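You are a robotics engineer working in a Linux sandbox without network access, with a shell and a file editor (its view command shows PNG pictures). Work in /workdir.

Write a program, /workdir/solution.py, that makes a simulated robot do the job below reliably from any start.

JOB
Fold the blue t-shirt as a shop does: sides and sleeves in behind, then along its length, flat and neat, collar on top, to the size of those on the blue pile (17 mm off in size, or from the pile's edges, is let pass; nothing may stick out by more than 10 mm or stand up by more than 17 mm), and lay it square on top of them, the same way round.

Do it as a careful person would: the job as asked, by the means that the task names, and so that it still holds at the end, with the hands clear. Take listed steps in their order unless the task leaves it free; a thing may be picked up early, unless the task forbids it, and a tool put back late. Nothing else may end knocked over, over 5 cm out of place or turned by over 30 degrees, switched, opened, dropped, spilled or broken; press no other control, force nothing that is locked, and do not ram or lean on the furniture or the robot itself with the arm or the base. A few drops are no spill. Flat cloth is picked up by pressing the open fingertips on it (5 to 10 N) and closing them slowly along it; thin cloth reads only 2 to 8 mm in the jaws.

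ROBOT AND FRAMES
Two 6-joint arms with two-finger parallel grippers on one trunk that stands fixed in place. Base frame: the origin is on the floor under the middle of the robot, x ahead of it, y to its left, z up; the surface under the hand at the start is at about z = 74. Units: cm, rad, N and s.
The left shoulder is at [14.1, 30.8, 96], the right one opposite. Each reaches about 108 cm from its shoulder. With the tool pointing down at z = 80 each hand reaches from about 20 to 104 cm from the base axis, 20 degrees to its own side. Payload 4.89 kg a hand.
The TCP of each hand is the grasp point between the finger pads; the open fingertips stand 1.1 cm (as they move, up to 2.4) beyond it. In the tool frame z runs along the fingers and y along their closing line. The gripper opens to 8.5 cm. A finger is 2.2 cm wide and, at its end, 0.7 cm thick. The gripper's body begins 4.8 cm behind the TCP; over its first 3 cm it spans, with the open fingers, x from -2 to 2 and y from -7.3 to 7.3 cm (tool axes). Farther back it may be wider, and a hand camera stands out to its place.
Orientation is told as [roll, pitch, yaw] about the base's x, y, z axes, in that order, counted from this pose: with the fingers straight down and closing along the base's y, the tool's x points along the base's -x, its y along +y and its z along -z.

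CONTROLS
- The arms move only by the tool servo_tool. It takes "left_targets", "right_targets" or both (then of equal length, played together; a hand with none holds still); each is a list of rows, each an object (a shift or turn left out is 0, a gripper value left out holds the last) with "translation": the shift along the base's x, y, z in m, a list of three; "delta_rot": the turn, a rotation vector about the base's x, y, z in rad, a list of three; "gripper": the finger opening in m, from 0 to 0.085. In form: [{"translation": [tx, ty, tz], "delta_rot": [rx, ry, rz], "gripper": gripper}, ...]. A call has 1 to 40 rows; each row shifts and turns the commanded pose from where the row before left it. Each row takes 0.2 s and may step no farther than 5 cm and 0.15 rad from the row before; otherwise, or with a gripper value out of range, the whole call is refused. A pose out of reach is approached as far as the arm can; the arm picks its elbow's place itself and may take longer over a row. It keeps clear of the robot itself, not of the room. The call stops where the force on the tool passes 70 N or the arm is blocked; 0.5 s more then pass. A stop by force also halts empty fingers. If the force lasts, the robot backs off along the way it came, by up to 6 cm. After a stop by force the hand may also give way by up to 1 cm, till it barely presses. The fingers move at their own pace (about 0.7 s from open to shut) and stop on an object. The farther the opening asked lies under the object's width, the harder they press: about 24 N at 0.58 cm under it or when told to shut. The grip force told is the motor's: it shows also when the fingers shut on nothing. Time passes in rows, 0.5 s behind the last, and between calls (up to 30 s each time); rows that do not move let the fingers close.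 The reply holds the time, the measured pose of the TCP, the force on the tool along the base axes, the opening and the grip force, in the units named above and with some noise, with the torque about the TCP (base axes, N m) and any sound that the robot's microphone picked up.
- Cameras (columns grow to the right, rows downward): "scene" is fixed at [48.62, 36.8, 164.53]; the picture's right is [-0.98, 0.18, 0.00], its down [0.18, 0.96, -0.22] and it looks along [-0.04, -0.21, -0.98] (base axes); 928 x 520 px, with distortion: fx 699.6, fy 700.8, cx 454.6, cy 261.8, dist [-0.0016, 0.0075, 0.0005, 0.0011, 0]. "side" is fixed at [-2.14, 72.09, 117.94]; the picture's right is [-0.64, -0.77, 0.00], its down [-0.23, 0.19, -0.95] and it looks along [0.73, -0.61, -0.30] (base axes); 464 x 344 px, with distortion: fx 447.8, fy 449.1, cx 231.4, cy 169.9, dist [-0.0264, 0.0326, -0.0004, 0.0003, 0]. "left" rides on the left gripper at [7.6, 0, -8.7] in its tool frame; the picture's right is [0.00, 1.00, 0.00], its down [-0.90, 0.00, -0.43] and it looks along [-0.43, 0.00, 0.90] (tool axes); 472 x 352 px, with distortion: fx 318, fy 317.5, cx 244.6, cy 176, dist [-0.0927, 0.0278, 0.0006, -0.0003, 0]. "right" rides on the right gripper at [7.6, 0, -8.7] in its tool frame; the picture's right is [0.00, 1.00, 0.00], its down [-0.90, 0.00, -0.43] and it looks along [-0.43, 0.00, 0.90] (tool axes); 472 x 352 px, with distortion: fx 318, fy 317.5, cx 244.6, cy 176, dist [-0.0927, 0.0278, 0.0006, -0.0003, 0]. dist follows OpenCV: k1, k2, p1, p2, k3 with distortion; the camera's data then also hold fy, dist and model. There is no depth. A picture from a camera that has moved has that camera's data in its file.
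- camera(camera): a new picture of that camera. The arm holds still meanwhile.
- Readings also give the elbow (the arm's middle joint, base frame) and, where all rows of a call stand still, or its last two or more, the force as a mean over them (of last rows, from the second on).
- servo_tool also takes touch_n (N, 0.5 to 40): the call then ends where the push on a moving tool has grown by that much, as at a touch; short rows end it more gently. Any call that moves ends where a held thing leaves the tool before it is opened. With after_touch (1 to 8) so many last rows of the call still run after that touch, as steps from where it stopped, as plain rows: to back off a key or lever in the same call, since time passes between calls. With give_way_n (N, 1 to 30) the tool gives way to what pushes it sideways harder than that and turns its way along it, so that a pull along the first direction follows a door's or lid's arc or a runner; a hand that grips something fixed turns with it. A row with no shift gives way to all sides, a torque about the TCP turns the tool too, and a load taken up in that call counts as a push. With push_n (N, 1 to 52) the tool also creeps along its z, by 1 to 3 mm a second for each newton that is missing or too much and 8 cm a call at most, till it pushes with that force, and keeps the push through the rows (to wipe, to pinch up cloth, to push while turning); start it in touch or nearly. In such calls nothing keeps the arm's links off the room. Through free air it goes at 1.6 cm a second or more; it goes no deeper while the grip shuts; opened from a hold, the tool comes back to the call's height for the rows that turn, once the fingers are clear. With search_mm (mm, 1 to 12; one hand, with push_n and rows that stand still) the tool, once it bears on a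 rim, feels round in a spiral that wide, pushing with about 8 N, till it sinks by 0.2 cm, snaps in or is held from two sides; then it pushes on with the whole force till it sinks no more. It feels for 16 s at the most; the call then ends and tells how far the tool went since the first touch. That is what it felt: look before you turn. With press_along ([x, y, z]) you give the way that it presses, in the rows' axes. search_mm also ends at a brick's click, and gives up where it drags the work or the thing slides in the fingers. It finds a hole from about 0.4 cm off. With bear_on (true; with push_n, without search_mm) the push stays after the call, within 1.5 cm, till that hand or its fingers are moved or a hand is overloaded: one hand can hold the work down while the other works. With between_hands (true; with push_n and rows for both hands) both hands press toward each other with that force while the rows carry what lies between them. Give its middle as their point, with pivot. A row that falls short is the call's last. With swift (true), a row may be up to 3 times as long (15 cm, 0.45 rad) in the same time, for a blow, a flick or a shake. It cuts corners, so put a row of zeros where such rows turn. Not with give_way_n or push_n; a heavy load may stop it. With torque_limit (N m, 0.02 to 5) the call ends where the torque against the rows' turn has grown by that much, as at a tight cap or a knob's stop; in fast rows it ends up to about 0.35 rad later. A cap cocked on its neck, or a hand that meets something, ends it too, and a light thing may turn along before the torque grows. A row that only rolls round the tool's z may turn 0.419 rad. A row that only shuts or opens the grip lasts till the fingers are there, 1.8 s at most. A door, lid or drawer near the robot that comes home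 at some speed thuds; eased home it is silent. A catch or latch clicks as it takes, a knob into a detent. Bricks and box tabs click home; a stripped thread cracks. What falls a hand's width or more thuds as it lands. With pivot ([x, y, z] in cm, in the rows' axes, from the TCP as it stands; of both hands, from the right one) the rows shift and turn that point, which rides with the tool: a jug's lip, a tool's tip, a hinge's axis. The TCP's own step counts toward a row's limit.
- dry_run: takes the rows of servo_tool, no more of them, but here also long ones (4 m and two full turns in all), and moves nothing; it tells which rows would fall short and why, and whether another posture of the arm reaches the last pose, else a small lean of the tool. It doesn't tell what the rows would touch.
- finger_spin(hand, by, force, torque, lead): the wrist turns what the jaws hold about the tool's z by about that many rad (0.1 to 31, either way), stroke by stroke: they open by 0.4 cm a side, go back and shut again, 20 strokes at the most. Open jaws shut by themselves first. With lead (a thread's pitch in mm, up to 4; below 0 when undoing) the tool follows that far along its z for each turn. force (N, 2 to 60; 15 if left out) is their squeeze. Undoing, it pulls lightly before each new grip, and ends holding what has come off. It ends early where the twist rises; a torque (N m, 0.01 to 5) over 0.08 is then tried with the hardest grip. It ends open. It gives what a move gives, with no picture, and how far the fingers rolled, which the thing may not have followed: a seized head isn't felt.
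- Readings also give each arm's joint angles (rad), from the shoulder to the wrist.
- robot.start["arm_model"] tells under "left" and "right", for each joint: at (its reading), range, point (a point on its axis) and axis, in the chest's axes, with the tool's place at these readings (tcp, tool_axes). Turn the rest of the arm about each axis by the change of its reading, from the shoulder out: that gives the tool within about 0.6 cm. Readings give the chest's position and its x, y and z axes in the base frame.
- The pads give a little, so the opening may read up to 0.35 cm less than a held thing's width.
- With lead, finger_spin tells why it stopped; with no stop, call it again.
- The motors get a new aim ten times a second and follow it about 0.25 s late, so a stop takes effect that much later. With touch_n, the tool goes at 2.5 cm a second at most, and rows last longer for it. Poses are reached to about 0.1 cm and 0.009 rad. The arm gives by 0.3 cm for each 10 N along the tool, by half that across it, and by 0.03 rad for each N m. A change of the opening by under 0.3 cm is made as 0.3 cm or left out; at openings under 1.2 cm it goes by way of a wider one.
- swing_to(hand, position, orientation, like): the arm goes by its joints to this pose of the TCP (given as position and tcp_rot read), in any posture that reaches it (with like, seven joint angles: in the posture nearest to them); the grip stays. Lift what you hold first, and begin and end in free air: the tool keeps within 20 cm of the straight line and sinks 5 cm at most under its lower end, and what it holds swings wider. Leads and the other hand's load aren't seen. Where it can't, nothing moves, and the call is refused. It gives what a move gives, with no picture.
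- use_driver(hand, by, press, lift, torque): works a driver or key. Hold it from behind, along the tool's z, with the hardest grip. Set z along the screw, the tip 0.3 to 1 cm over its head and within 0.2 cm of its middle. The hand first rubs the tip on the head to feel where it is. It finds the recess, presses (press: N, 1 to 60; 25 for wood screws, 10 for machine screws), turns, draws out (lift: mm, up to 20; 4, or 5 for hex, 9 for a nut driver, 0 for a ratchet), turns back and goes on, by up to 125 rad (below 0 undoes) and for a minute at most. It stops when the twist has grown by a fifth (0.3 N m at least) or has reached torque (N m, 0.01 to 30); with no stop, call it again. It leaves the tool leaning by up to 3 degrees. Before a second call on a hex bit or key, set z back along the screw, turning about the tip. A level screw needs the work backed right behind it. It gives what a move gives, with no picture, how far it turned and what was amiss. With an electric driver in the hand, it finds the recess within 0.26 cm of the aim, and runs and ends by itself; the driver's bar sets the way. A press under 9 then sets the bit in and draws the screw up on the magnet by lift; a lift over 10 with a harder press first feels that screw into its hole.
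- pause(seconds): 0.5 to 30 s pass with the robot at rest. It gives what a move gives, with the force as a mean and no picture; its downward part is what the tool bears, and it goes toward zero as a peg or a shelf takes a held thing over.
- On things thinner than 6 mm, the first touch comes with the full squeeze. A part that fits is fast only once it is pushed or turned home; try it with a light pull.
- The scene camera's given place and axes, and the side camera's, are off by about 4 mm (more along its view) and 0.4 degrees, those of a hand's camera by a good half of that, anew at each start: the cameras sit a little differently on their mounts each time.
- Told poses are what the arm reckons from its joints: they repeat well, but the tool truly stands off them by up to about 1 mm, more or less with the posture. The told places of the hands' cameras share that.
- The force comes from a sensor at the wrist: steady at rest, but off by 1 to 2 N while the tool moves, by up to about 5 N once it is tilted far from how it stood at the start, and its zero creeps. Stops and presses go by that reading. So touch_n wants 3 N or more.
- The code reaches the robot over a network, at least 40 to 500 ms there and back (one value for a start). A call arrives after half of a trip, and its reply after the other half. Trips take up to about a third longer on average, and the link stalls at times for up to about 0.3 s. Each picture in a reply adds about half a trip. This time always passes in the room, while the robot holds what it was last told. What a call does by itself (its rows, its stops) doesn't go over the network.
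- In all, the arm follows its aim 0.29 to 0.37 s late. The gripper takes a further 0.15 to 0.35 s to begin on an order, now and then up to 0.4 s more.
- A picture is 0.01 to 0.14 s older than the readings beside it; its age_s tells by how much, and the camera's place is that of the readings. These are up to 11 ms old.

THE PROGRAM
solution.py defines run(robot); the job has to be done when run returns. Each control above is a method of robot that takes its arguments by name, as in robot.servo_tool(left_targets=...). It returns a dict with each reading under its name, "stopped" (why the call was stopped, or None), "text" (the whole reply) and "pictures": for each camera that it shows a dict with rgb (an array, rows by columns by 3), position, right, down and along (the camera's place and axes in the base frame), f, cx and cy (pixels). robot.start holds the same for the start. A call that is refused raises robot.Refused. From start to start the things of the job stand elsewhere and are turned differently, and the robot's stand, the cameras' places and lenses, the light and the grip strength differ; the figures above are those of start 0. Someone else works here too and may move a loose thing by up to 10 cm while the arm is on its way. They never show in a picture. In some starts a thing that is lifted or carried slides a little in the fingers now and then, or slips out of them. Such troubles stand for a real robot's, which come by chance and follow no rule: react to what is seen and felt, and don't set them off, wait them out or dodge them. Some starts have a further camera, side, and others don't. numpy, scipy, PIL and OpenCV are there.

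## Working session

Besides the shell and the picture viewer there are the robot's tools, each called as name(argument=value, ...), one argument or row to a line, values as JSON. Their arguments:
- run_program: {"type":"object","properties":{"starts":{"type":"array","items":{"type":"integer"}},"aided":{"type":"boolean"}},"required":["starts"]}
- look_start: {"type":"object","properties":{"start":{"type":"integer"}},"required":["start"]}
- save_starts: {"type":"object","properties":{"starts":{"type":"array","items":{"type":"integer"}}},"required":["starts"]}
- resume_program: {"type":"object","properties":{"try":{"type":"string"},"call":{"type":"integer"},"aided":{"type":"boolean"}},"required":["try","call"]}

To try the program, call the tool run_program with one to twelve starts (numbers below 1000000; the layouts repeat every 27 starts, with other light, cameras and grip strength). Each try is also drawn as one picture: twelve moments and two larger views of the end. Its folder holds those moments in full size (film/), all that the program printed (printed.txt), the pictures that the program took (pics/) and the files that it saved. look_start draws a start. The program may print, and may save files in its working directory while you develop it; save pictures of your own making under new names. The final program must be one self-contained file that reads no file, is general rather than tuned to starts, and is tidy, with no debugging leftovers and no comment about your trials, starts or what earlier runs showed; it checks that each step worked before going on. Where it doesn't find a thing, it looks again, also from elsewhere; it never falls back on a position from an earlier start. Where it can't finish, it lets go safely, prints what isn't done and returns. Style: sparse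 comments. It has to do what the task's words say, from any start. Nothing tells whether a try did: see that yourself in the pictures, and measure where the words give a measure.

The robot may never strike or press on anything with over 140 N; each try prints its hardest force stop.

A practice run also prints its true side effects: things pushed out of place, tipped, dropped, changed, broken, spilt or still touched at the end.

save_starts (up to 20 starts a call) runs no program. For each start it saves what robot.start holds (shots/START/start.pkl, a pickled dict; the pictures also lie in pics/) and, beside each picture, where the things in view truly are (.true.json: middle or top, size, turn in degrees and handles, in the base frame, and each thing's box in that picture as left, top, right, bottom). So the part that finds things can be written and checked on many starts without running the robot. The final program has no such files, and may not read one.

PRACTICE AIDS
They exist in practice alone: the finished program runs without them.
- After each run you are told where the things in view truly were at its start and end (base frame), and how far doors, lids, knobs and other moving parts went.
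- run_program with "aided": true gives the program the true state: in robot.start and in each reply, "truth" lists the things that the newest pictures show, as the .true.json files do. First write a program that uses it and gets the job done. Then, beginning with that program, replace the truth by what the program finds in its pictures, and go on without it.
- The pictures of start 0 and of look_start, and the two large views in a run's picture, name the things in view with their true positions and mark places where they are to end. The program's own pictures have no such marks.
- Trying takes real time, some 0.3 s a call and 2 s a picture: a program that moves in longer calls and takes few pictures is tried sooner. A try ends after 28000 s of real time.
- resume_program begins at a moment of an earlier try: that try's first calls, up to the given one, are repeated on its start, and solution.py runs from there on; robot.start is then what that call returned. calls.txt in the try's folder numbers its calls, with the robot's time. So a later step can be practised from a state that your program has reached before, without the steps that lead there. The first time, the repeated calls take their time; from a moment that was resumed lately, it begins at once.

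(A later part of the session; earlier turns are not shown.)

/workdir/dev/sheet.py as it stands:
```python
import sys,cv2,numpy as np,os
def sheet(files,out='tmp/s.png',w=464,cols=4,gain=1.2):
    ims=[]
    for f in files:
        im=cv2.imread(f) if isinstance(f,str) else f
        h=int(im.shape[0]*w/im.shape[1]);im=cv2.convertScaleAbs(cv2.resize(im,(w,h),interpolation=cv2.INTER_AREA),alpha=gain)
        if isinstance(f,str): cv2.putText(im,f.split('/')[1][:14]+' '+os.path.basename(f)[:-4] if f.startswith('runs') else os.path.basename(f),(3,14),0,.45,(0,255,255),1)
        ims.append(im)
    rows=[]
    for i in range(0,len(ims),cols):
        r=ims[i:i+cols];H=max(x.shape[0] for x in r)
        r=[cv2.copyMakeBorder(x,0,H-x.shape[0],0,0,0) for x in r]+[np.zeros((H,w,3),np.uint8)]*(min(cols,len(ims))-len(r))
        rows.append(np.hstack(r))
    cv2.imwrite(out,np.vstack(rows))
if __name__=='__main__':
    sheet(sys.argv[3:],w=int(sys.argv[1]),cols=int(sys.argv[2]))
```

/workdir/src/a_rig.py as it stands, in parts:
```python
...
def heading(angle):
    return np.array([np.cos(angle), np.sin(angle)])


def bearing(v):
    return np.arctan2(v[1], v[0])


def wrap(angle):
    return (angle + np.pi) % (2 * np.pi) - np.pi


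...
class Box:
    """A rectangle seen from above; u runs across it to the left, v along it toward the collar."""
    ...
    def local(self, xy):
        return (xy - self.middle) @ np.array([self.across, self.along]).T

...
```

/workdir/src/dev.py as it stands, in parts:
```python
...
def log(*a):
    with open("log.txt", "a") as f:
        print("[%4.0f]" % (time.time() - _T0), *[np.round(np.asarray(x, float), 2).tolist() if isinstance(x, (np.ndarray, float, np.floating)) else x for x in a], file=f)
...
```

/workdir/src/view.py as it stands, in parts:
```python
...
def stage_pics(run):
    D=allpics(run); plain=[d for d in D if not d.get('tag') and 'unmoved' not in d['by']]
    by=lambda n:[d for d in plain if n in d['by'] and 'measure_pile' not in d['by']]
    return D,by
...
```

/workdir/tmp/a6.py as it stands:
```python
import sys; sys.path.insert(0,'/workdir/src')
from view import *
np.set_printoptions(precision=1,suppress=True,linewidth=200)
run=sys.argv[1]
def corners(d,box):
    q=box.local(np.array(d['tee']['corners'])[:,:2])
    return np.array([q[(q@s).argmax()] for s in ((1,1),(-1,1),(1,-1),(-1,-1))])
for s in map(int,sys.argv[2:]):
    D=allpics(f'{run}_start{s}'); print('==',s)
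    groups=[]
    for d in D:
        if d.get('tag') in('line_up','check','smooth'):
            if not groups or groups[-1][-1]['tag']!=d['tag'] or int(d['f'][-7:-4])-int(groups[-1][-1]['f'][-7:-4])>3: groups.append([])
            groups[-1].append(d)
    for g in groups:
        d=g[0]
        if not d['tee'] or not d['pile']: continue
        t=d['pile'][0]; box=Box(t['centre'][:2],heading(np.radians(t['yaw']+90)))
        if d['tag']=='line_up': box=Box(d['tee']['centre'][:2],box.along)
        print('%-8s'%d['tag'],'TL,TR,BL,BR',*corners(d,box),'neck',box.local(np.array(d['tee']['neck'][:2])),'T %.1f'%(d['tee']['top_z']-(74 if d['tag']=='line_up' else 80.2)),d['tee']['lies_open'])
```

View /workdir/tmp/s1.png

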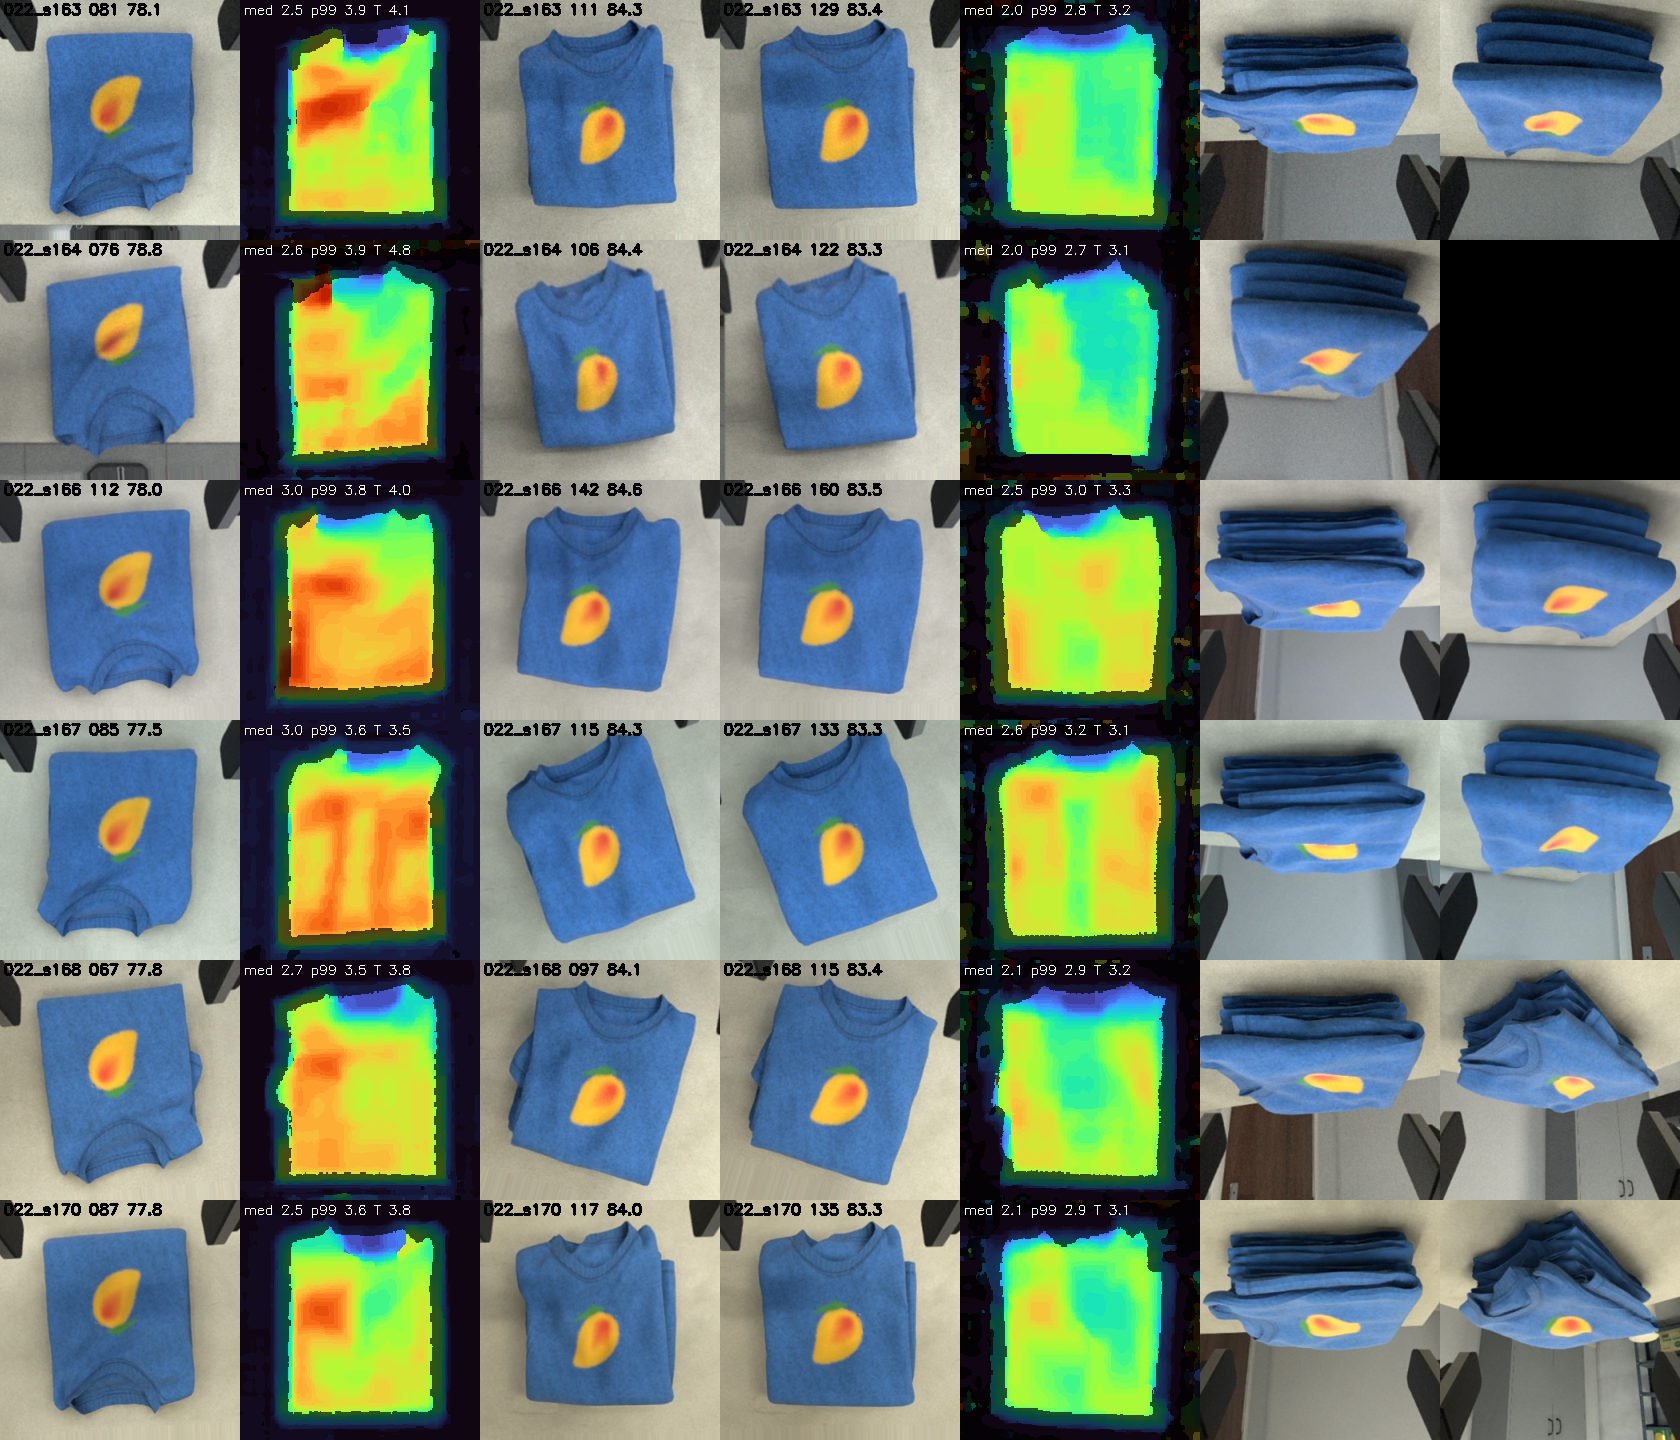

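View /workdir/tmp/s2.png

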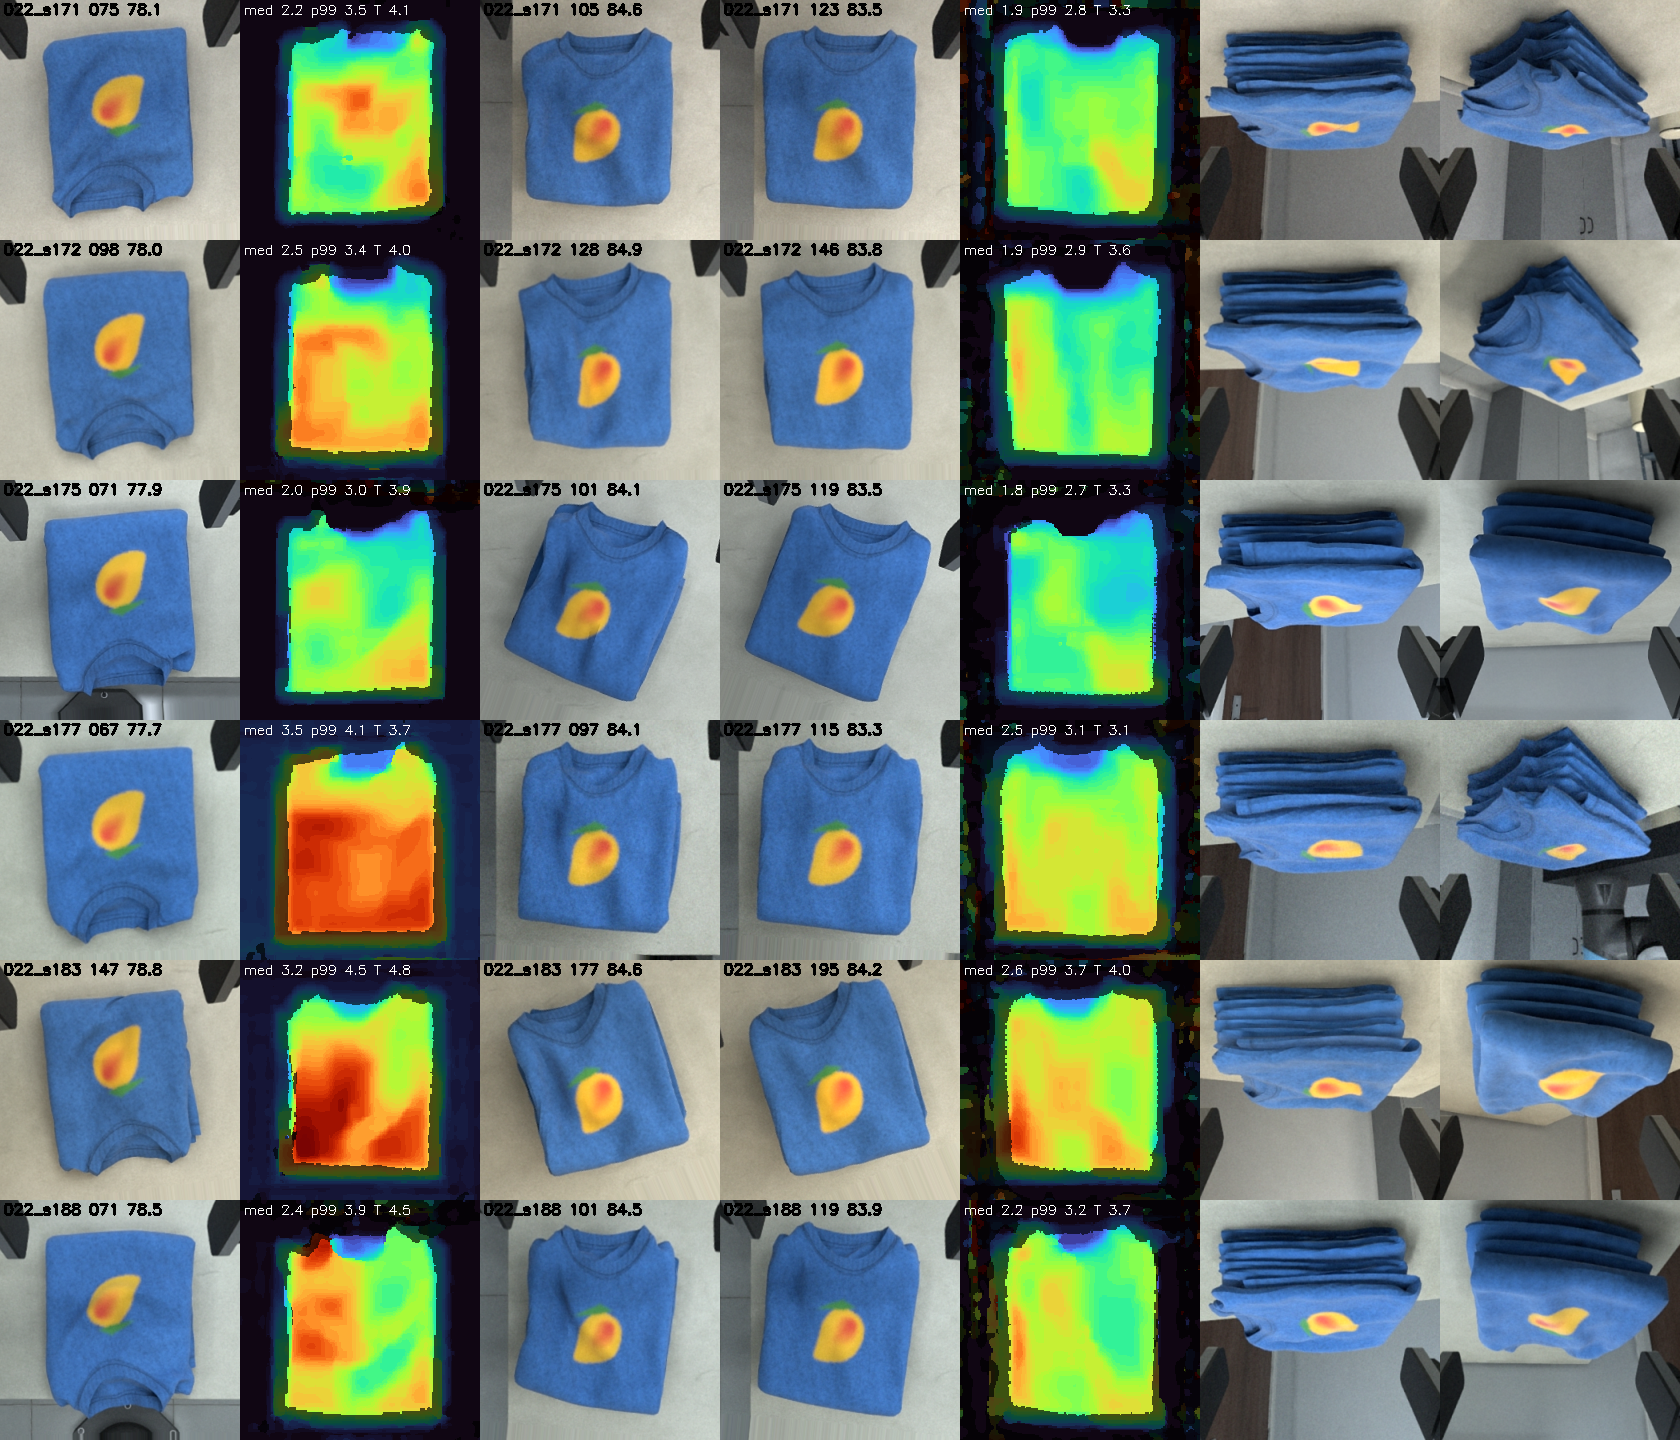

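```bash
cd /workdir; cat > tmp/a14.py <<'E'
import sys,re; sys.path.insert(0,'/workdir/src')
from view import *
np.set_printoptions(precision=1,suppress=True,linewidth=220)
run=sys.argv[1]
def corners(d,box):
    q=box.local(np.array(d['tee']['corners'])[:,:2])
    return np.array([q[(q@s).argmax()] for s in ((1,1),(-1,1),(1,-1),(-1,-1))])
for s in map(int,sys.argv[2:]):
    D,by=stage_pics(f'{run}_start{s}'); print('==',s)
    L=[l for l in open(f'runs/{run}_start{s}/log.txt') if re.match(r'\[....\] pile',l)][-1]
    x=[float(v) for v in re.findall(r'-?\d+\.\d+',L)]; mine=Box(x[:2],heading(np.radians(x[2])),x[3],x[4],x[5])
    P=[d for d in D if 'measure_pile' in d['by']][-1]; t=P['pile'][0]
    box=Box(t['centre'][:2],heading(np.radians(t['yaw']+90)))
    print('  mine - true',box.local(mine.middle),'%.1f deg'%np.degrees(wrap(bearing(mine.along)-bearing(box.along))),'size',x[3:6])
    F=by('folded')[-1]
    b0=Box(F['tee']['centre'][:2],box.along)
    print('  staged  ',*corners(F,b0),'hem',*b0.local(np.array(F['tee']['own_corners'])[:2,:2]),'neck',b0.local(np.array(F['tee']['neck'][:2])),'at',box.local(b0.middle))
    for d in by('misfit'):
        top=[p for p in d['pile'] if p['centre'][2]>78.5]
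        print('  on pile ',*corners(d,box),'hem',*box.local(np.array(d['tee']['own_corners'])[:2,:2]),'neck',box.local(np.array(d['tee']['neck'][:2])),'c',box.local(np.array(d['tee']['centre'][:2])),'T %.1f'%(d['tee']['top_z']-80.2),'pile',box.local(np.array(top[0]['centre'][:2])) if top else '')
E
python3 tmp/a14.py 022 163 164 166 167 168 170 171 172 175 177 183 188; grep -A22 "on pile" runs/022_start167/log.txt | head -40 | cut -c1-220
```

```text
== 163
  mine - true [-0.4  0.2] 1.8 deg size [18.21, 22.35, 80.16]
  staged   [ 7.1 10. ] [-9.  11.9] [  8.9 -10.1] [ -8.8 -10.3] hem [3.1 7.2] [-2.2  7.4] neck [-1.3 11.9] at [-26.2  -2.5]
  on pile  [9.9 8. ] [-7.2 12.1] [  7.2 -10.9] [-10.3 -10. ] hem [4.5 6.3] [-2.7  6.9] neck [ 0.4 10.8] c [-0.1 -0.6] T 4.1 pile [0.3 0.1]
  on pile  [9.7 9. ] [-8.1 12. ] [  6.9 -11. ] [-10.4 -10.2] hem [4.2 6.4] [-3.1  7. ] neck [-0.3 11.2] c [-0.4 -0.5] T 3.2 pile [0. 0.]
== 164
  mine - true [0.  0.2] 1.6 deg size [18.19, 22.42, 79.91]
  staged   [8.1 9.2] [-9. 10.] [ 8.3 -9.6] [-8.  -9.7] hem [1.3 8.6] [-1.2  7.7] neck [-0.2 11.7] at [-25.6  -2.9]
  on pile  [ 6.7 10.3] [-6.8  9.6] [  8.2 -10.8] [ -8.5 -10.3] hem [2.6 7.4] [-2.   6.9] neck [ 1.7 10.2] c [ 0.7 -1. ] T 4.2 pile [0.4 0. ]
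  on pile  [9.4 8.4] [-7.4  9.6] [  7.9 -10.7] [ -8.4 -10.8] hem [2.6 7.6] [-2.1  6.9] neck [ 1.4 11.1] c [ 0.6 -0.9] T 3.1 pile [0.3 0. ]
  on pile  [ 7.2 10.4] [-7.1  9.6] [  7.9 -11.2] [ -8.4 -10.9] hem [2.7 7.5] [-2.1  6.9] neck [ 1.8 10.8] c [ 0.6 -1.1] T 3.2 pile [0.3 0. ]
== 166
  mine - true [-0.1 -0.2] 1.6 deg size [18.2, 22.33, 80.37]
  staged   [ 7.2 10.8] [-9.1 10.9] [ 8.9 -9.4] [-8.3 -9.3] hem [1.6 9.1] [-1.2  7.2] neck [ 0.1 11.4] at [-25.6  -2.8]
  on pile  [8.1 9.2] [-9.6  9.1] [  9.4 -10.1] [ -7.2 -11.9] hem [2.7 7.9] [-2.5  6. ] neck [ 0.6 10. ] c [ 0.2 -1.4] T 4.4 pile [ 0.5 -0. ]
  on pile  [8.2 9.9] [-9.8  9.1] [  9.1 -10.4] [ -7.3 -12. ] hem [2.7 8. ] [-2.7  5.9] neck [ 0.4 10.3] c [ 0.1 -1.3] T 3.3 pile [ 0.2 -0. ]
== 167
  mine - true [-0.2 -0.4] 1.2 deg size [18.29, 22.3, 80.45]
  staged   [ 7.4 10.2] [-9.7 10.3] [  9.1 -10.2] [ -8.4 -10.5] hem [1.5 6.8] [-2.8  7.3] neck [-2.4 11.8] at [-26.1  -3. ]
  on pile  [8.8 7.9] [-9.1 10.2] [  8.2 -11.3] [ -9.2 -11.3] hem [2.8 5.9] [-4.2  6.5] neck [-1.  10.5] c [-0.3 -1. ] T 4.1 pile [1.  0.1]
  on pile  [8.2 9. ] [-9.8 10.8] [  7.3 -11.3] [-10.2 -11.1] hem [2. 6.] [-5.   6.7] neck [-1.8 10.8] c [-1.1 -0.7] T 3.1 pile [0.2 0.3]
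== 168
  mine - true [-0.   0.1] 1.3 deg size [18.26, 22.36, 80.28]
  staged   [ 8.6 10.3] [-9.9 11.2] [ 8.5 -9.6] [ -9.  -10.6] hem [4.1 8.2] [-3.7  7.4] neck [-1.4 12.1] at [-26.2  -3. ]
  on pile  [10.2  8.1] [-9.4 11.3] [  7.5 -11. ] [-10.3 -10.9] hem [6.1 6.9] [-4.8  7. ] neck [ 0. 11.] c [-0.3 -0.9] T 3.9 pile [1.  0.1]
  on pile  [9.4 9.1] [-10.7  10.7] [  6.9 -11.1] [-10.6 -11. ] hem [5.6 7. ] [-5.7  6.9] neck [-1.  11.1] c [-0.9 -0.9] T 3.2 pile [ 0.4 -0. ]
  on pile  [9.6 8.9] [-10.5  10.9] [  6.9 -11.2] [-10.7 -11. ] hem [5.6 6.9] [-5.6  6.9] neck [-0.8 11.1] c [-0.8 -1. ] T 2.9 pile [ 0.4 -0. ]
== 170
  mine - true [-0.2  0. ] 1.3 deg size [18.21, 22.26, 80.13]
  staged   [ 8.1 10.6] [-8.6 11. ] [ 9.3 -9.4] [ -8.6 -10.2] hem [1.5 8.6] [-2.   7.6] neck [-1.5 11.6] at [-25.9  -2.5]
  on pile  [10.   8.4] [-6.9 11.4] [  8.5 -10.3] [ -9.8 -10. ] hem [2.7 8. ] [-3.6  7.3] neck [ 0.6 10.8] c [ 0.  -0.6] T 3.8 pile [0.3 0. ]
  on pile  [9.4 9.5] [-7.2 11.7] [  8.2 -10.6] [ -9.8 -10.1] hem [2.6 8. ] [-3.7  7.3] neck [ 0. 11.] c [-0.1 -0.4] T 3.1 pile [0.2 0. ]
  on pile  [ 9.3 10.1] [-7.5 11.9] [  8.3 -10.2] [ -9.6 -10. ] hem [2.5 8.4] [-3.9  7.5] neck [-0.2 11.3] c [-0.1 -0.1] T 3.1 pile [0.2 0. ]
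== 171
  mine - true [-0.2 -0. ] 1.1 deg size [18.14, 22.21, 79.91]
  staged   [ 8.  10.9] [-8.8 10.6] [ 9.3 -9.6] [-7.6 -9.7] hem [1.6 7.3] [-2.6  7.4] neck [-2.5 11.7] at [-26.   -2.7]
  on pile  [10.3  7.7] [-7.8 10.9] [  8.3 -10.2] [-8.7 -9.6] hem [3.2 6.5] [-2.2  7.2] neck [-0.2 10.9] c [ 0.2 -0.4] T 4.4 pile [ 0.5 -0. ]
  on pile  [9.7 9.8] [-8.9 10.2] [  8.4 -10.3] [-8.6 -9.7] hem [3.1 6.9] [-2.6  7.3] neck [-0.8 11.5] c [-0.  -0.2] T 3.3 pile [ 0.2 -0.1]
  on pile  [9.8 9.7] [-8.4 10.4] [  8.5 -10.4] [ -8.4 -10.3] hem [3.1 6.9] [-2.7  7.2] neck [-1.1 11.4] c [-0.  -0.4] T 3.0 pile [ 0.2 -0.1]
== 172
  mine - true [-0.2 -0.1] 1.5 deg size [18.23, 22.31, 79.93]
  staged   [ 7.7 10.9] [-9.1 10.4] [ 8.6 -9.4] [ -7.9 -10.3] hem [2.6 8.2] [-1.5  6.5] neck [-0.8 11.8] at [-26.1  -2.7]
  on pile  [9.9 8.7] [-8.1 10.3] [  8.2 -10. ] [ -8.  -11.1] hem [4.6 7. ] [-1.6  5.7] neck [ 0.6 10.4] c [ 0.4 -1. ] T 4.7 pile [0.9 0.1]
  on pile  [9.4 9.9] [-8.8 10.5] [  7.8 -10.5] [ -8.4 -11.1] hem [4.6 7.3] [-1.8  5.9] neck [ 0. 11.] c [ 0.1 -0.7] T 3.6 pile [0.3 0.1]
  on pile  [9.8 9.3] [-8.6 10.6] [  7.8 -10.6] [ -8.5 -11.3] hem [4.7 7.2] [-1.8  5.9] neck [ 0.3 10.8] c [ 0.2 -0.8] T 3.3 pile [0.3 0.1]
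== 175
  mine - true [-0.1 -0.6] 1.3 deg size [18.23, 22.24, 79.8]
  staged   [ 7.3 10.8] [-9.  10.7] [ 9.3 -9.3] [-8.6 -9.1] hem [1.4 8.4] [-2.3  7.3] neck [-1.  12.2] at [-25.7  -3.1]
  on pile  [9.  7.7] [-7.7  9.5] [  9.4 -10.5] [ -8.8 -10.7] hem [2.2 6.8] [-3.4  6. ] neck [ 0.5 10.1] c [ 0.2 -1.6] T 3.9 pile [1.2 0.2]
  on pile  [7.7 9.1] [-9.2 10.1] [  8.1 -10.7] [ -9.6 -10.6] hem [1.1 7.2] [-4.4  6.3] neck [-0.4 10.4] c [-0.7 -1.1] T 3.3 pile [0.3 0.3]
  on pile  [7.7 9. ] [-9.3  9.6] [  8.2 -10.7] [ -9.5 -11. ] hem [1.1 7.1] [-4.6  6.2] neck [-0.6 10.4] c [-0.8 -1.4] T 3.2 pile [0.3 0.3]
== 177
  mine - true [0.1 0.1] 1.5 deg size [18.28, 22.32, 80.36]
  staged   [ 7.8 10.8] [-9.3 10.7] [ 9.1 -9.3] [ -7.9 -10.2] hem [2.1 8.3] [-2.8  7.4] neck [-0.9 12.1] at [-26.3  -3. ]
  on pile  [9.9 8.6] [-7.4 10.4] [  9.  -10.9] [ -8.3 -10.9] hem [3.5 6.8] [-3.2  6.4] neck [ 0.9 10.5] c [ 0.5 -1.3] T 3.9 pile [0.5 0. ]
  on pile  [9.7 9.4] [-7.9 10.4] [  9.2 -11. ] [ -8.2 -11.3] hem [3.4 6.7] [-3.4  6.3] neck [ 0.9 10.7] c [ 0.5 -1.3] T 3.1 pile [ 0.5 -0.1]
  on pile  [10.2  9. ] [-7.4 10.4] [  9.3 -11.4] [ -8.2 -11.4] hem [3.5 6.7] [-3.4  6.3] neck [ 1.1 10.5] c [ 0.5 -1.4] T 2.9 pile [ 0.5 -0.1]
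== 183
  mine - true [-0.1 -0.3] 1.9 deg size [18.36, 22.34, 80.57]
  staged   [ 8.1 10.4] [-9.  10.7] [ 8.4 -8.5] [ -7.8 -10. ] hem [2.2 9.8] [-2.4  7.6] neck [-0.1 11. ] at [-25.9  -2.8]
  on pile  [8.8 8.8] [-7.9  9.1] [  9.5 -10.1] [ -7.5 -11.8] hem [3.8 8.1] [-2.2  5.9] neck [1.3 9.3] c [ 0.8 -1.6] T 4.4 pile [ 0.2 -0. ]
  on pile  [8.3 9.5] [-8.3  9. ] [  9.4 -10. ] [ -7.4 -11.8] hem [3.9 8.3] [-2.5  6. ] neck [0.9 9.7] c [ 0.9 -1.5] T 4.0 pile [ 0.2 -0. ]
  on pile  [8.6 9.3] [-7.9  9.1] [  9.5 -10.4] [ -7.4 -11.8] hem [3.9 8.2] [-2.4  5.8] neck [1.2 9.4] c [ 1.  -1.7] T 3.7 pile [ 0.2 -0. ]
== 188
  mine - true [-0.2 -0.2] 1.0 deg size [18.3, 22.25, 80.21]
  staged   [ 7.8 10.5] [-9.2 10.7] [ 9.1 -9.3] [ -8.4 -10.7] hem [2.9 7.5] [-1.7  7.5] neck [-0.8 12. ] at [-25.9  -3. ]
  on pile  [10.1  8.4] [-6.7 10.3] [ 9.5 -9.9] [ -8.  -11.2] hem [4.7 6.1] [-1.2  6.6] neck [ 1.2 10.4] c [ 1.2 -1.1] T 4.3 pile [0.2 0.1]
  on pile  [9.9 9.4] [-7.2 10.4] [  9.2 -10.4] [ -7.9 -11.5] hem [4.9 6.2] [-1.2  6.6] neck [ 1.1 10.8] c [ 1.2 -0.9] T 3.7 pile [0.2 0.1]
  on pile  [9.8 9.4] [-7.7 10. ] [  9.3 -10.4] [ -7.8 -11.5] hem [4.8 6.2] [-1.3  6.6] neck [ 0.8 10.9] c [ 1.1 -0.9] T 3.7 pile [0.2 0.1]
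[2133] on pile [0.02, 0.13] -0.83 18.64 22.72 [0.34, 0.18] [[0.54, 0.52], [0.16, 0.42]]
[2133] smooth (5.5, -3.2) True
[2138] #116 t=303.9 n=13  ('l', [64.87, 73.42, 86.9], 8.52, [0.1, 0.2, 0.8]) ('r', [42.04, -42.14, 111.94], 8.52, [-0.1, -0.4, -0.1])
[2161] #117 t=307.6 n=14 {'touch_n': 3} ('l', [64.91, 73.28, 82.82], 8.52, [-0.3, 0.5, 1.2])
[2161] touch at 1.27 1.2
[2181] #118 t=309.5 n=5  ('l', [64.47, 74.5, 87.74], 8.52, [-0.6, 0.0, -0.3])
[2181] smooth (-6.2, -4.0) True
[2186] #119 t=312.3 n=5  ('l', [67.96, 62.09, 86.76], 8.52, [-0.4, 0.7, 0.6]) ('r', [41.91, -42.01, 112.05], 8.52, [0.8, -0.4, -0.2])
[2213] #120 t=316.9 n=14 {'touch_n': 3} ('l', [67.96, 61.85, 82.89], 8.52, [-0.2, 0.8, 1.4])
[2213] touch at 1.34 1.4
[2233] #121 t=318.8 n=5  ('l', [68.25, 60.91, 87.78], 8.52, [-0.1, 0.9, -0.6])
[2233] smooth (5.2, 3.0) True
[2238] #122 t=322.6 n=14  ('l', [70.82, 75.12, 87.93], 4.52, [-0.4, 0.1, 0.8]) ('r', [42.04, -42.0, 112.04], 4.52, [0.5, -0.5, 0.4])
[2260] #123 t=326.3 n=14 {'touch_n': 3} ('l', [70.86, 75.09, 83.95], 4.52, [-0.6, 0.6, 0.8])
[2260] touch at 1.31 0.8
[2279] #124 t=328.4 n=5  ('l', [72.51, 75.66, 89.01], 4.52, [-0.5, 0.3, 0.6])
[2279] pat 1 True
[2283] #125 t=332.0 n=13  ('l', [60.66, 81.47, 87.03], 8.52, [-0.5, 0.1, 0.8]) ('r', [42.04, -42.01, 112.03], 8.52, [0.6, -0.6, 0.1])
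[2299] #126 t=336.9 n=20  ('l', [67.92, 84.01, 88.52], 8.52, [-0.4, 0.5, 0.0])
[2299] pat -1 True
[2302] #127 t=339.6 n=8  ('l', [70.24, 53.88, 87.08], 8.52, [-0.4, 0.6, 0.5]) ('r', [42.0, -42.06, 112.08], 8.52, [0.6, -0.4, 0.1])
[2326] #128 t=344.5 n=20  ('l', [77.45, 56.4, 88.54], 8.52, [-0.2, 0.3, -0.3])
[2329] #129 t=348.0 n=12  ('l', [72.5, 70.21, 105.97], 8.52, [-0.2, 0.7, -0.2]) ('r', [41.98, -41.98, 112.05], 8.52, [0.5, -0.9, 0.1])
--
[2331] on pile [-0.72, 0.24] -0.46 18.83 23.02 [-0.7, 0.61] [[0.06, 1.54], [0.46, 0.19]]
[2333] #131 t=349.7 n=1  ('l', [73.96, 70.53, 102.9], 8.52, [-1.3, 0.7, 1.1]) ('r', [41.96, -42.08, 112.0], 8.52, [-0.1, -0.6, 0.0])
[2334] #132 t=351.0 n=2  ('l', [73.97, 70.6, 102.78], 8.52, [-0.3, 1.3, 0.8])
[2336] #133 pic left ([69.7, 68.2, 81.4], 83.3)
[2337] #134 t=353.0 n=3  ('l', [69.47, 74.25, 102.91], 8.52, [-0.5, 0.9, 0.4])
[2339] #135 pic left ([69.7, 68.2, 81.4], 83.3)
[2341] #136 t=355.1 n=3  ('l', [73.85, 76.82, 102.86], 8.52, [-0.2, 1.4, 0.1])
[2342] #137 pic left ([69.7, 68.2, 81.4], 83.3)
[2344] #138 t=357.3 n=4  ('l', [77.89, 65.52, 102.96], 8.52, [-0.3, 1.1, 0.3])
[2345] #139 pic left ([69.7, 68.2, 81.4], 83.3)
[2348] #140 t=359.4 n=3  ('l', [72.75, 64.79, 102.9], 8.52, [-0.1, 1.0, 0.7])
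[2349] #141 pic left ([69.7, 68.2, 81.4], 83.3)
[2349] bump 0.6 2.4 [7.61, -3.9] 5
[2349] DONE
[2354] #142 t=363.7 n=13  ('l', [73.51, 50.78, 91.83], 8.52, [0.1, 1.3, -0.5]) ('r', [42.01, -42.03, 112.0], 8.52, [0.6, -0.3, 0.3])
[2356] #143 pic left ([69.7, 68.2, 81.4], 83.3)
```

```bash
cd /workdir; python3 tmp/a6.py 021 $(ls -d runs/021_start* | sed 's/.*start//'); grep -v "^\[....\] #" runs/022_start183/log.txt | grep -E "flat|span|stretch|beyond|strip|crease" | cut -c1-200
```

```text
== 135
line_up  TL,TR,BL,BR [ 8.1 10. ] [-10.8   9.9] [ 9.3 -8.7] [ -7.9 -10. ] neck [-1.7 11.5] T 3.7 0.26
check    TL,TR,BL,BR [10.   8.1] [-8.9  9.7] [ 9.2 -9.8] [ -8.9 -10.1] neck [-0.  10.3] T 4.3 0.27
smooth   TL,TR,BL,BR [9.9 8.4] [-9.   9.8] [  9.1 -10.7] [ -8.3 -11.3] neck [-0.1 10.3] T 3.5 0.28
smooth   TL,TR,BL,BR [9.3 9.2] [-9.6  9.8] [  9.  -10.5] [ -8.3 -11.2] neck [-0.3 10.4] T 3.3 0.28
smooth   TL,TR,BL,BR [9.4 9.2] [-9.4 10. ] [  9.  -10.5] [ -8.3 -11.1] neck [-0.2 10.5] T 3.3 0.28
== 137
line_up  TL,TR,BL,BR [8.6 9.3] [-8.9 10.5] [ 9.2 -9.1] [-8.3 -9.8] neck [-1.2 11.6] T 3.6 0.27
check    TL,TR,BL,BR [9.7 7.2] [-11.1   9.8] [  7.7 -10.7] [ -9.5 -10.3] neck [-0.3 10.4] T 4.3 0.28
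smooth   TL,TR,BL,BR [10.   7.4] [-11.1   9.8] [  7.7 -11.2] [ -9.7 -10.6] neck [-0.2 10.3] T 3.6 0.29
smooth   TL,TR,BL,BR [9.6 8.6] [-11.2   9.8] [  7.8 -10.8] [ -9.5 -10.5] neck [-0.5 10.7] T 3.3 0.29
smooth   TL,TR,BL,BR [9.2 8.6] [-11.3   9.8] [  7.7 -10.7] [ -9.6 -10.6] neck [-0.6 10.7] T 3.3 0.29
== 138
== 142
line_up  TL,TR,BL,BR [8.4 8.9] [-10.2  10.5] [  8.2 -10. ] [ -8.1 -10.1] neck [-0.1 11.7] T 4.3 0.27
check    TL,TR,BL,BR [9.5 7.4] [-8.2 10.8] [  7.  -11.3] [ -9.4 -10.1] neck [ 1.7 10.5] T 5.0 0.27
smooth   TL,TR,BL,BR [9.6 7.7] [-8.2 10.7] [  7.3 -11.4] [ -9.1 -10.5] neck [ 2.1 10.6] T 4.3 0.28
smooth   TL,TR,BL,BR [9.5 7.9] [-8.4 10.7] [  7.3 -11.3] [ -9.2 -10.4] neck [ 1.9 11. ] T 4.1 0.28
smooth   TL,TR,BL,BR [9.4 7.9] [-8.3 10.6] [  7.4 -11.3] [ -9.  -10.5] neck [ 1.9 10.9] T 4.1 0.28
== 147
line_up  TL,TR,BL,BR [ 7.9 10.1] [-8.7 11.2] [ 8.9 -9.5] [ -8.5 -10.3] neck [-1.7 11.4] T 3.4 0.28
check    TL,TR,BL,BR [7.9 9.4] [-9.3 10.5] [  7.6 -10.8] [ -9.9 -11. ] neck [-0.7 10.2] T 4.0 0.28
smooth   TL,TR,BL,BR [9.1 8.5] [-9.5 10.4] [  7.9 -11.4] [ -9.9 -11.3] neck [-0.7 10.1] T 3.2 0.29
smooth   TL,TR,BL,BR [9.1 9.3] [-9.8 10.5] [  7.9 -11. ] [ -9.8 -11.1] neck [-0.7 10.1] T 3.1 0.3
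smooth   TL,TR,BL,BR [9.  9.4] [-9.8 10.5] [  7.9 -11. ] [ -9.8 -11.1] neck [-0.8 10.2] T 3.1 0.29
== 148
== 149
line_up  TL,TR,BL,BR [ 7.9 11.5] [-8.9 10. ] [  9.7 -10.1] [ -7.6 -10.6] neck [-1.  11.4] T 3.1 0.27
check    TL,TR,BL,BR [9.7 8.4] [-8.1 11. ] [  7.4 -10.4] [-9.7 -9.9] neck [ 0.7 10.6] T 4.3 0.27
smooth   TL,TR,BL,BR [9.4 9.5] [-8.4 11. ] [  7.5 -10.4] [ -9.9 -10.1] neck [ 0.4 10.8] T 3.6 0.28
smooth   TL,TR,BL,BR [9.6 9.3] [-8.4 11. ] [  7.5 -10.4] [ -9.9 -10.2] neck [ 0.3 10.8] T 3.5 0.28
smooth   TL,TR,BL,BR [9.7 9.1] [-8.3 11. ] [  7.4 -10.5] [-10. -10.] neck [ 0.3 10.8] T 3.5 0.27
== 150
== 152
== 154
== 157
line_up  TL,TR,BL,BR [ 7.6 11.1] [-9.7 10.8] [ 9.2 -9.9] [ -8.2 -10.4] neck [-0.8 12.4] T 3.3 0.28
check    TL,TR,BL,BR [8.8 8.3] [-10.    9.5] [  7.8 -10.5] [-10.  -10.9] neck [-0.3 10.3] T 4.0 0.29
smooth   TL,TR,BL,BR [8.2 9.3] [-10.4   9.5] [  8.1 -10.5] [-10.  -11.2] neck [-0.8 10.5] T 3.4 0.29
smooth   TL,TR,BL,BR [7.9 9.6] [-10.4   9.5] [  8.1 -10.5] [-10.  -11.2] neck [-0.9 10.5] T 3.3 0.29
smooth   TL,TR,BL,BR [7.9 9.6] [-9.8  9.8] [  8.1 -10.4] [ -9.9 -11.1] neck [-0.9 10.6] T 3.3 0.29
== 159
line_up  TL,TR,BL,BR [ 7.6 10.7] [-8.6 10.5] [ 8.5 -9.4] [-7.7 -9.9] neck [ 0.5 11.4] T 3.9 0.25
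check    TL,TR,BL,BR [9.4 8.1] [-7.4  9.9] [  7.5 -10.5] [ -8.5 -10.9] neck [1.5 9.9] T 4.1 0.26
smooth   TL,TR,BL,BR [9.  8.9] [-7.4  9.9] [  7.5 -10.8] [ -8.4 -11.2] neck [1.7 9.9] T 3.1 0.27
smooth   TL,TR,BL,BR [9.1 9.5] [-7.6 10. ] [  7.5 -10.7] [ -8.6 -10.8] neck [ 1.6 10.5] T 3.1 0.28
smooth   TL,TR,BL,BR [9.2 9.5] [-7.6 10. ] [  7.5 -10.8] [ -8.6 -10.8] neck [ 1.6 10.5] T 3.1 0.28
[ 304] span 27.4 1 False
[ 529] span 27.53 1 True
[ 634] flat? [-0.2, -1.4, -1.8, -0.8, -2.0, -2.2, -2.0] 41.1 [0.54, 0.71, 0.86, 0.93, 0.89, 0.83] [19.06, 10.34] 1132.48
[ 808] span 28.78 1 False
[ 914] flat? [-3.14, -5.38, -6.13, -6.6, -7.22, -7.62, -9.03] 38.61 [0.71, 0.72, 0.73, 0.84, 0.91, 0.85] [19.82, 20.39] 1265.68
[1071] span 30.37 1 True
[1155] flat? [-3.18, -4.4, -5.37, -6.61, -8.02, -8.14, -7.58] 38.7 [0.83, 0.87, 0.9, 0.75, 0.72, 0.68] [18.35, 19.82] 1260.0
[1305] span 37.36 1 False
[1537] span 30.44 -1 True
[1821] span 37.11 1 False
[1929] flat? [6.97, 6.19, 5.95, 5.08, 4.25, 3.23, 2.65] 41.9 [0.9, 0.94, 0.98, 0.96, 0.97, 0.93] [24.76, 22.06] 1279.64
[1944] stretch 26.26 28.51 3.2 True
[1979] flat? [8.97, 5.29, 4.99, 4.28, 3.28, 2.76, 2.32] 42.14 [0.88, 0.93, 0.98, 0.98, 0.97, 0.93] [24.23, 22.26] 1273.4
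[2137] span 24.0 -1 True
[2225] flat? [3.76, 2.36, 1.76, 1.76, 1.57, 1.36, 1.56] 43.28 [0.93, 0.97, 1.01, 0.99, 0.99, 0.95] [20.24, 19.81] 1348.24
[2237] stretch 30.04 30.68 1.78 True
[2266] flat? [2.7, 1.11, 0.89, 0.71, 0.29, 0.31, 0.51] 42.43 [0.91, 0.95, 0.99, 0.98, 0.98, 0.94] [20.39, 20.21] 1349.4
[2354] span 39.65 1 False
[2418] flat? [0.97, 0.77, 0.57, 0.77, 0.57, 0.57, 0.37] 43.24 [0.92, 0.97, 0.99, 1.0, 0.98, 0.93] [21.24, 24.09] 1404.52
[2418] beyond 1 [7.15, 12.05] [2.0, 31.6]
[2516] beyond 1 [-0.75, -0.46] [2.0, 31.6]
[2516] first crease 0.03 -0.57
[2516] beyond -1 [7.28, 15.76] [2.0, 29.6]
[2619] beyond -1 [-0.15, -0.87] [2.0, 29.6]
[2619] strip [66.61, -1.5] 4.08 17.06 44.09
```

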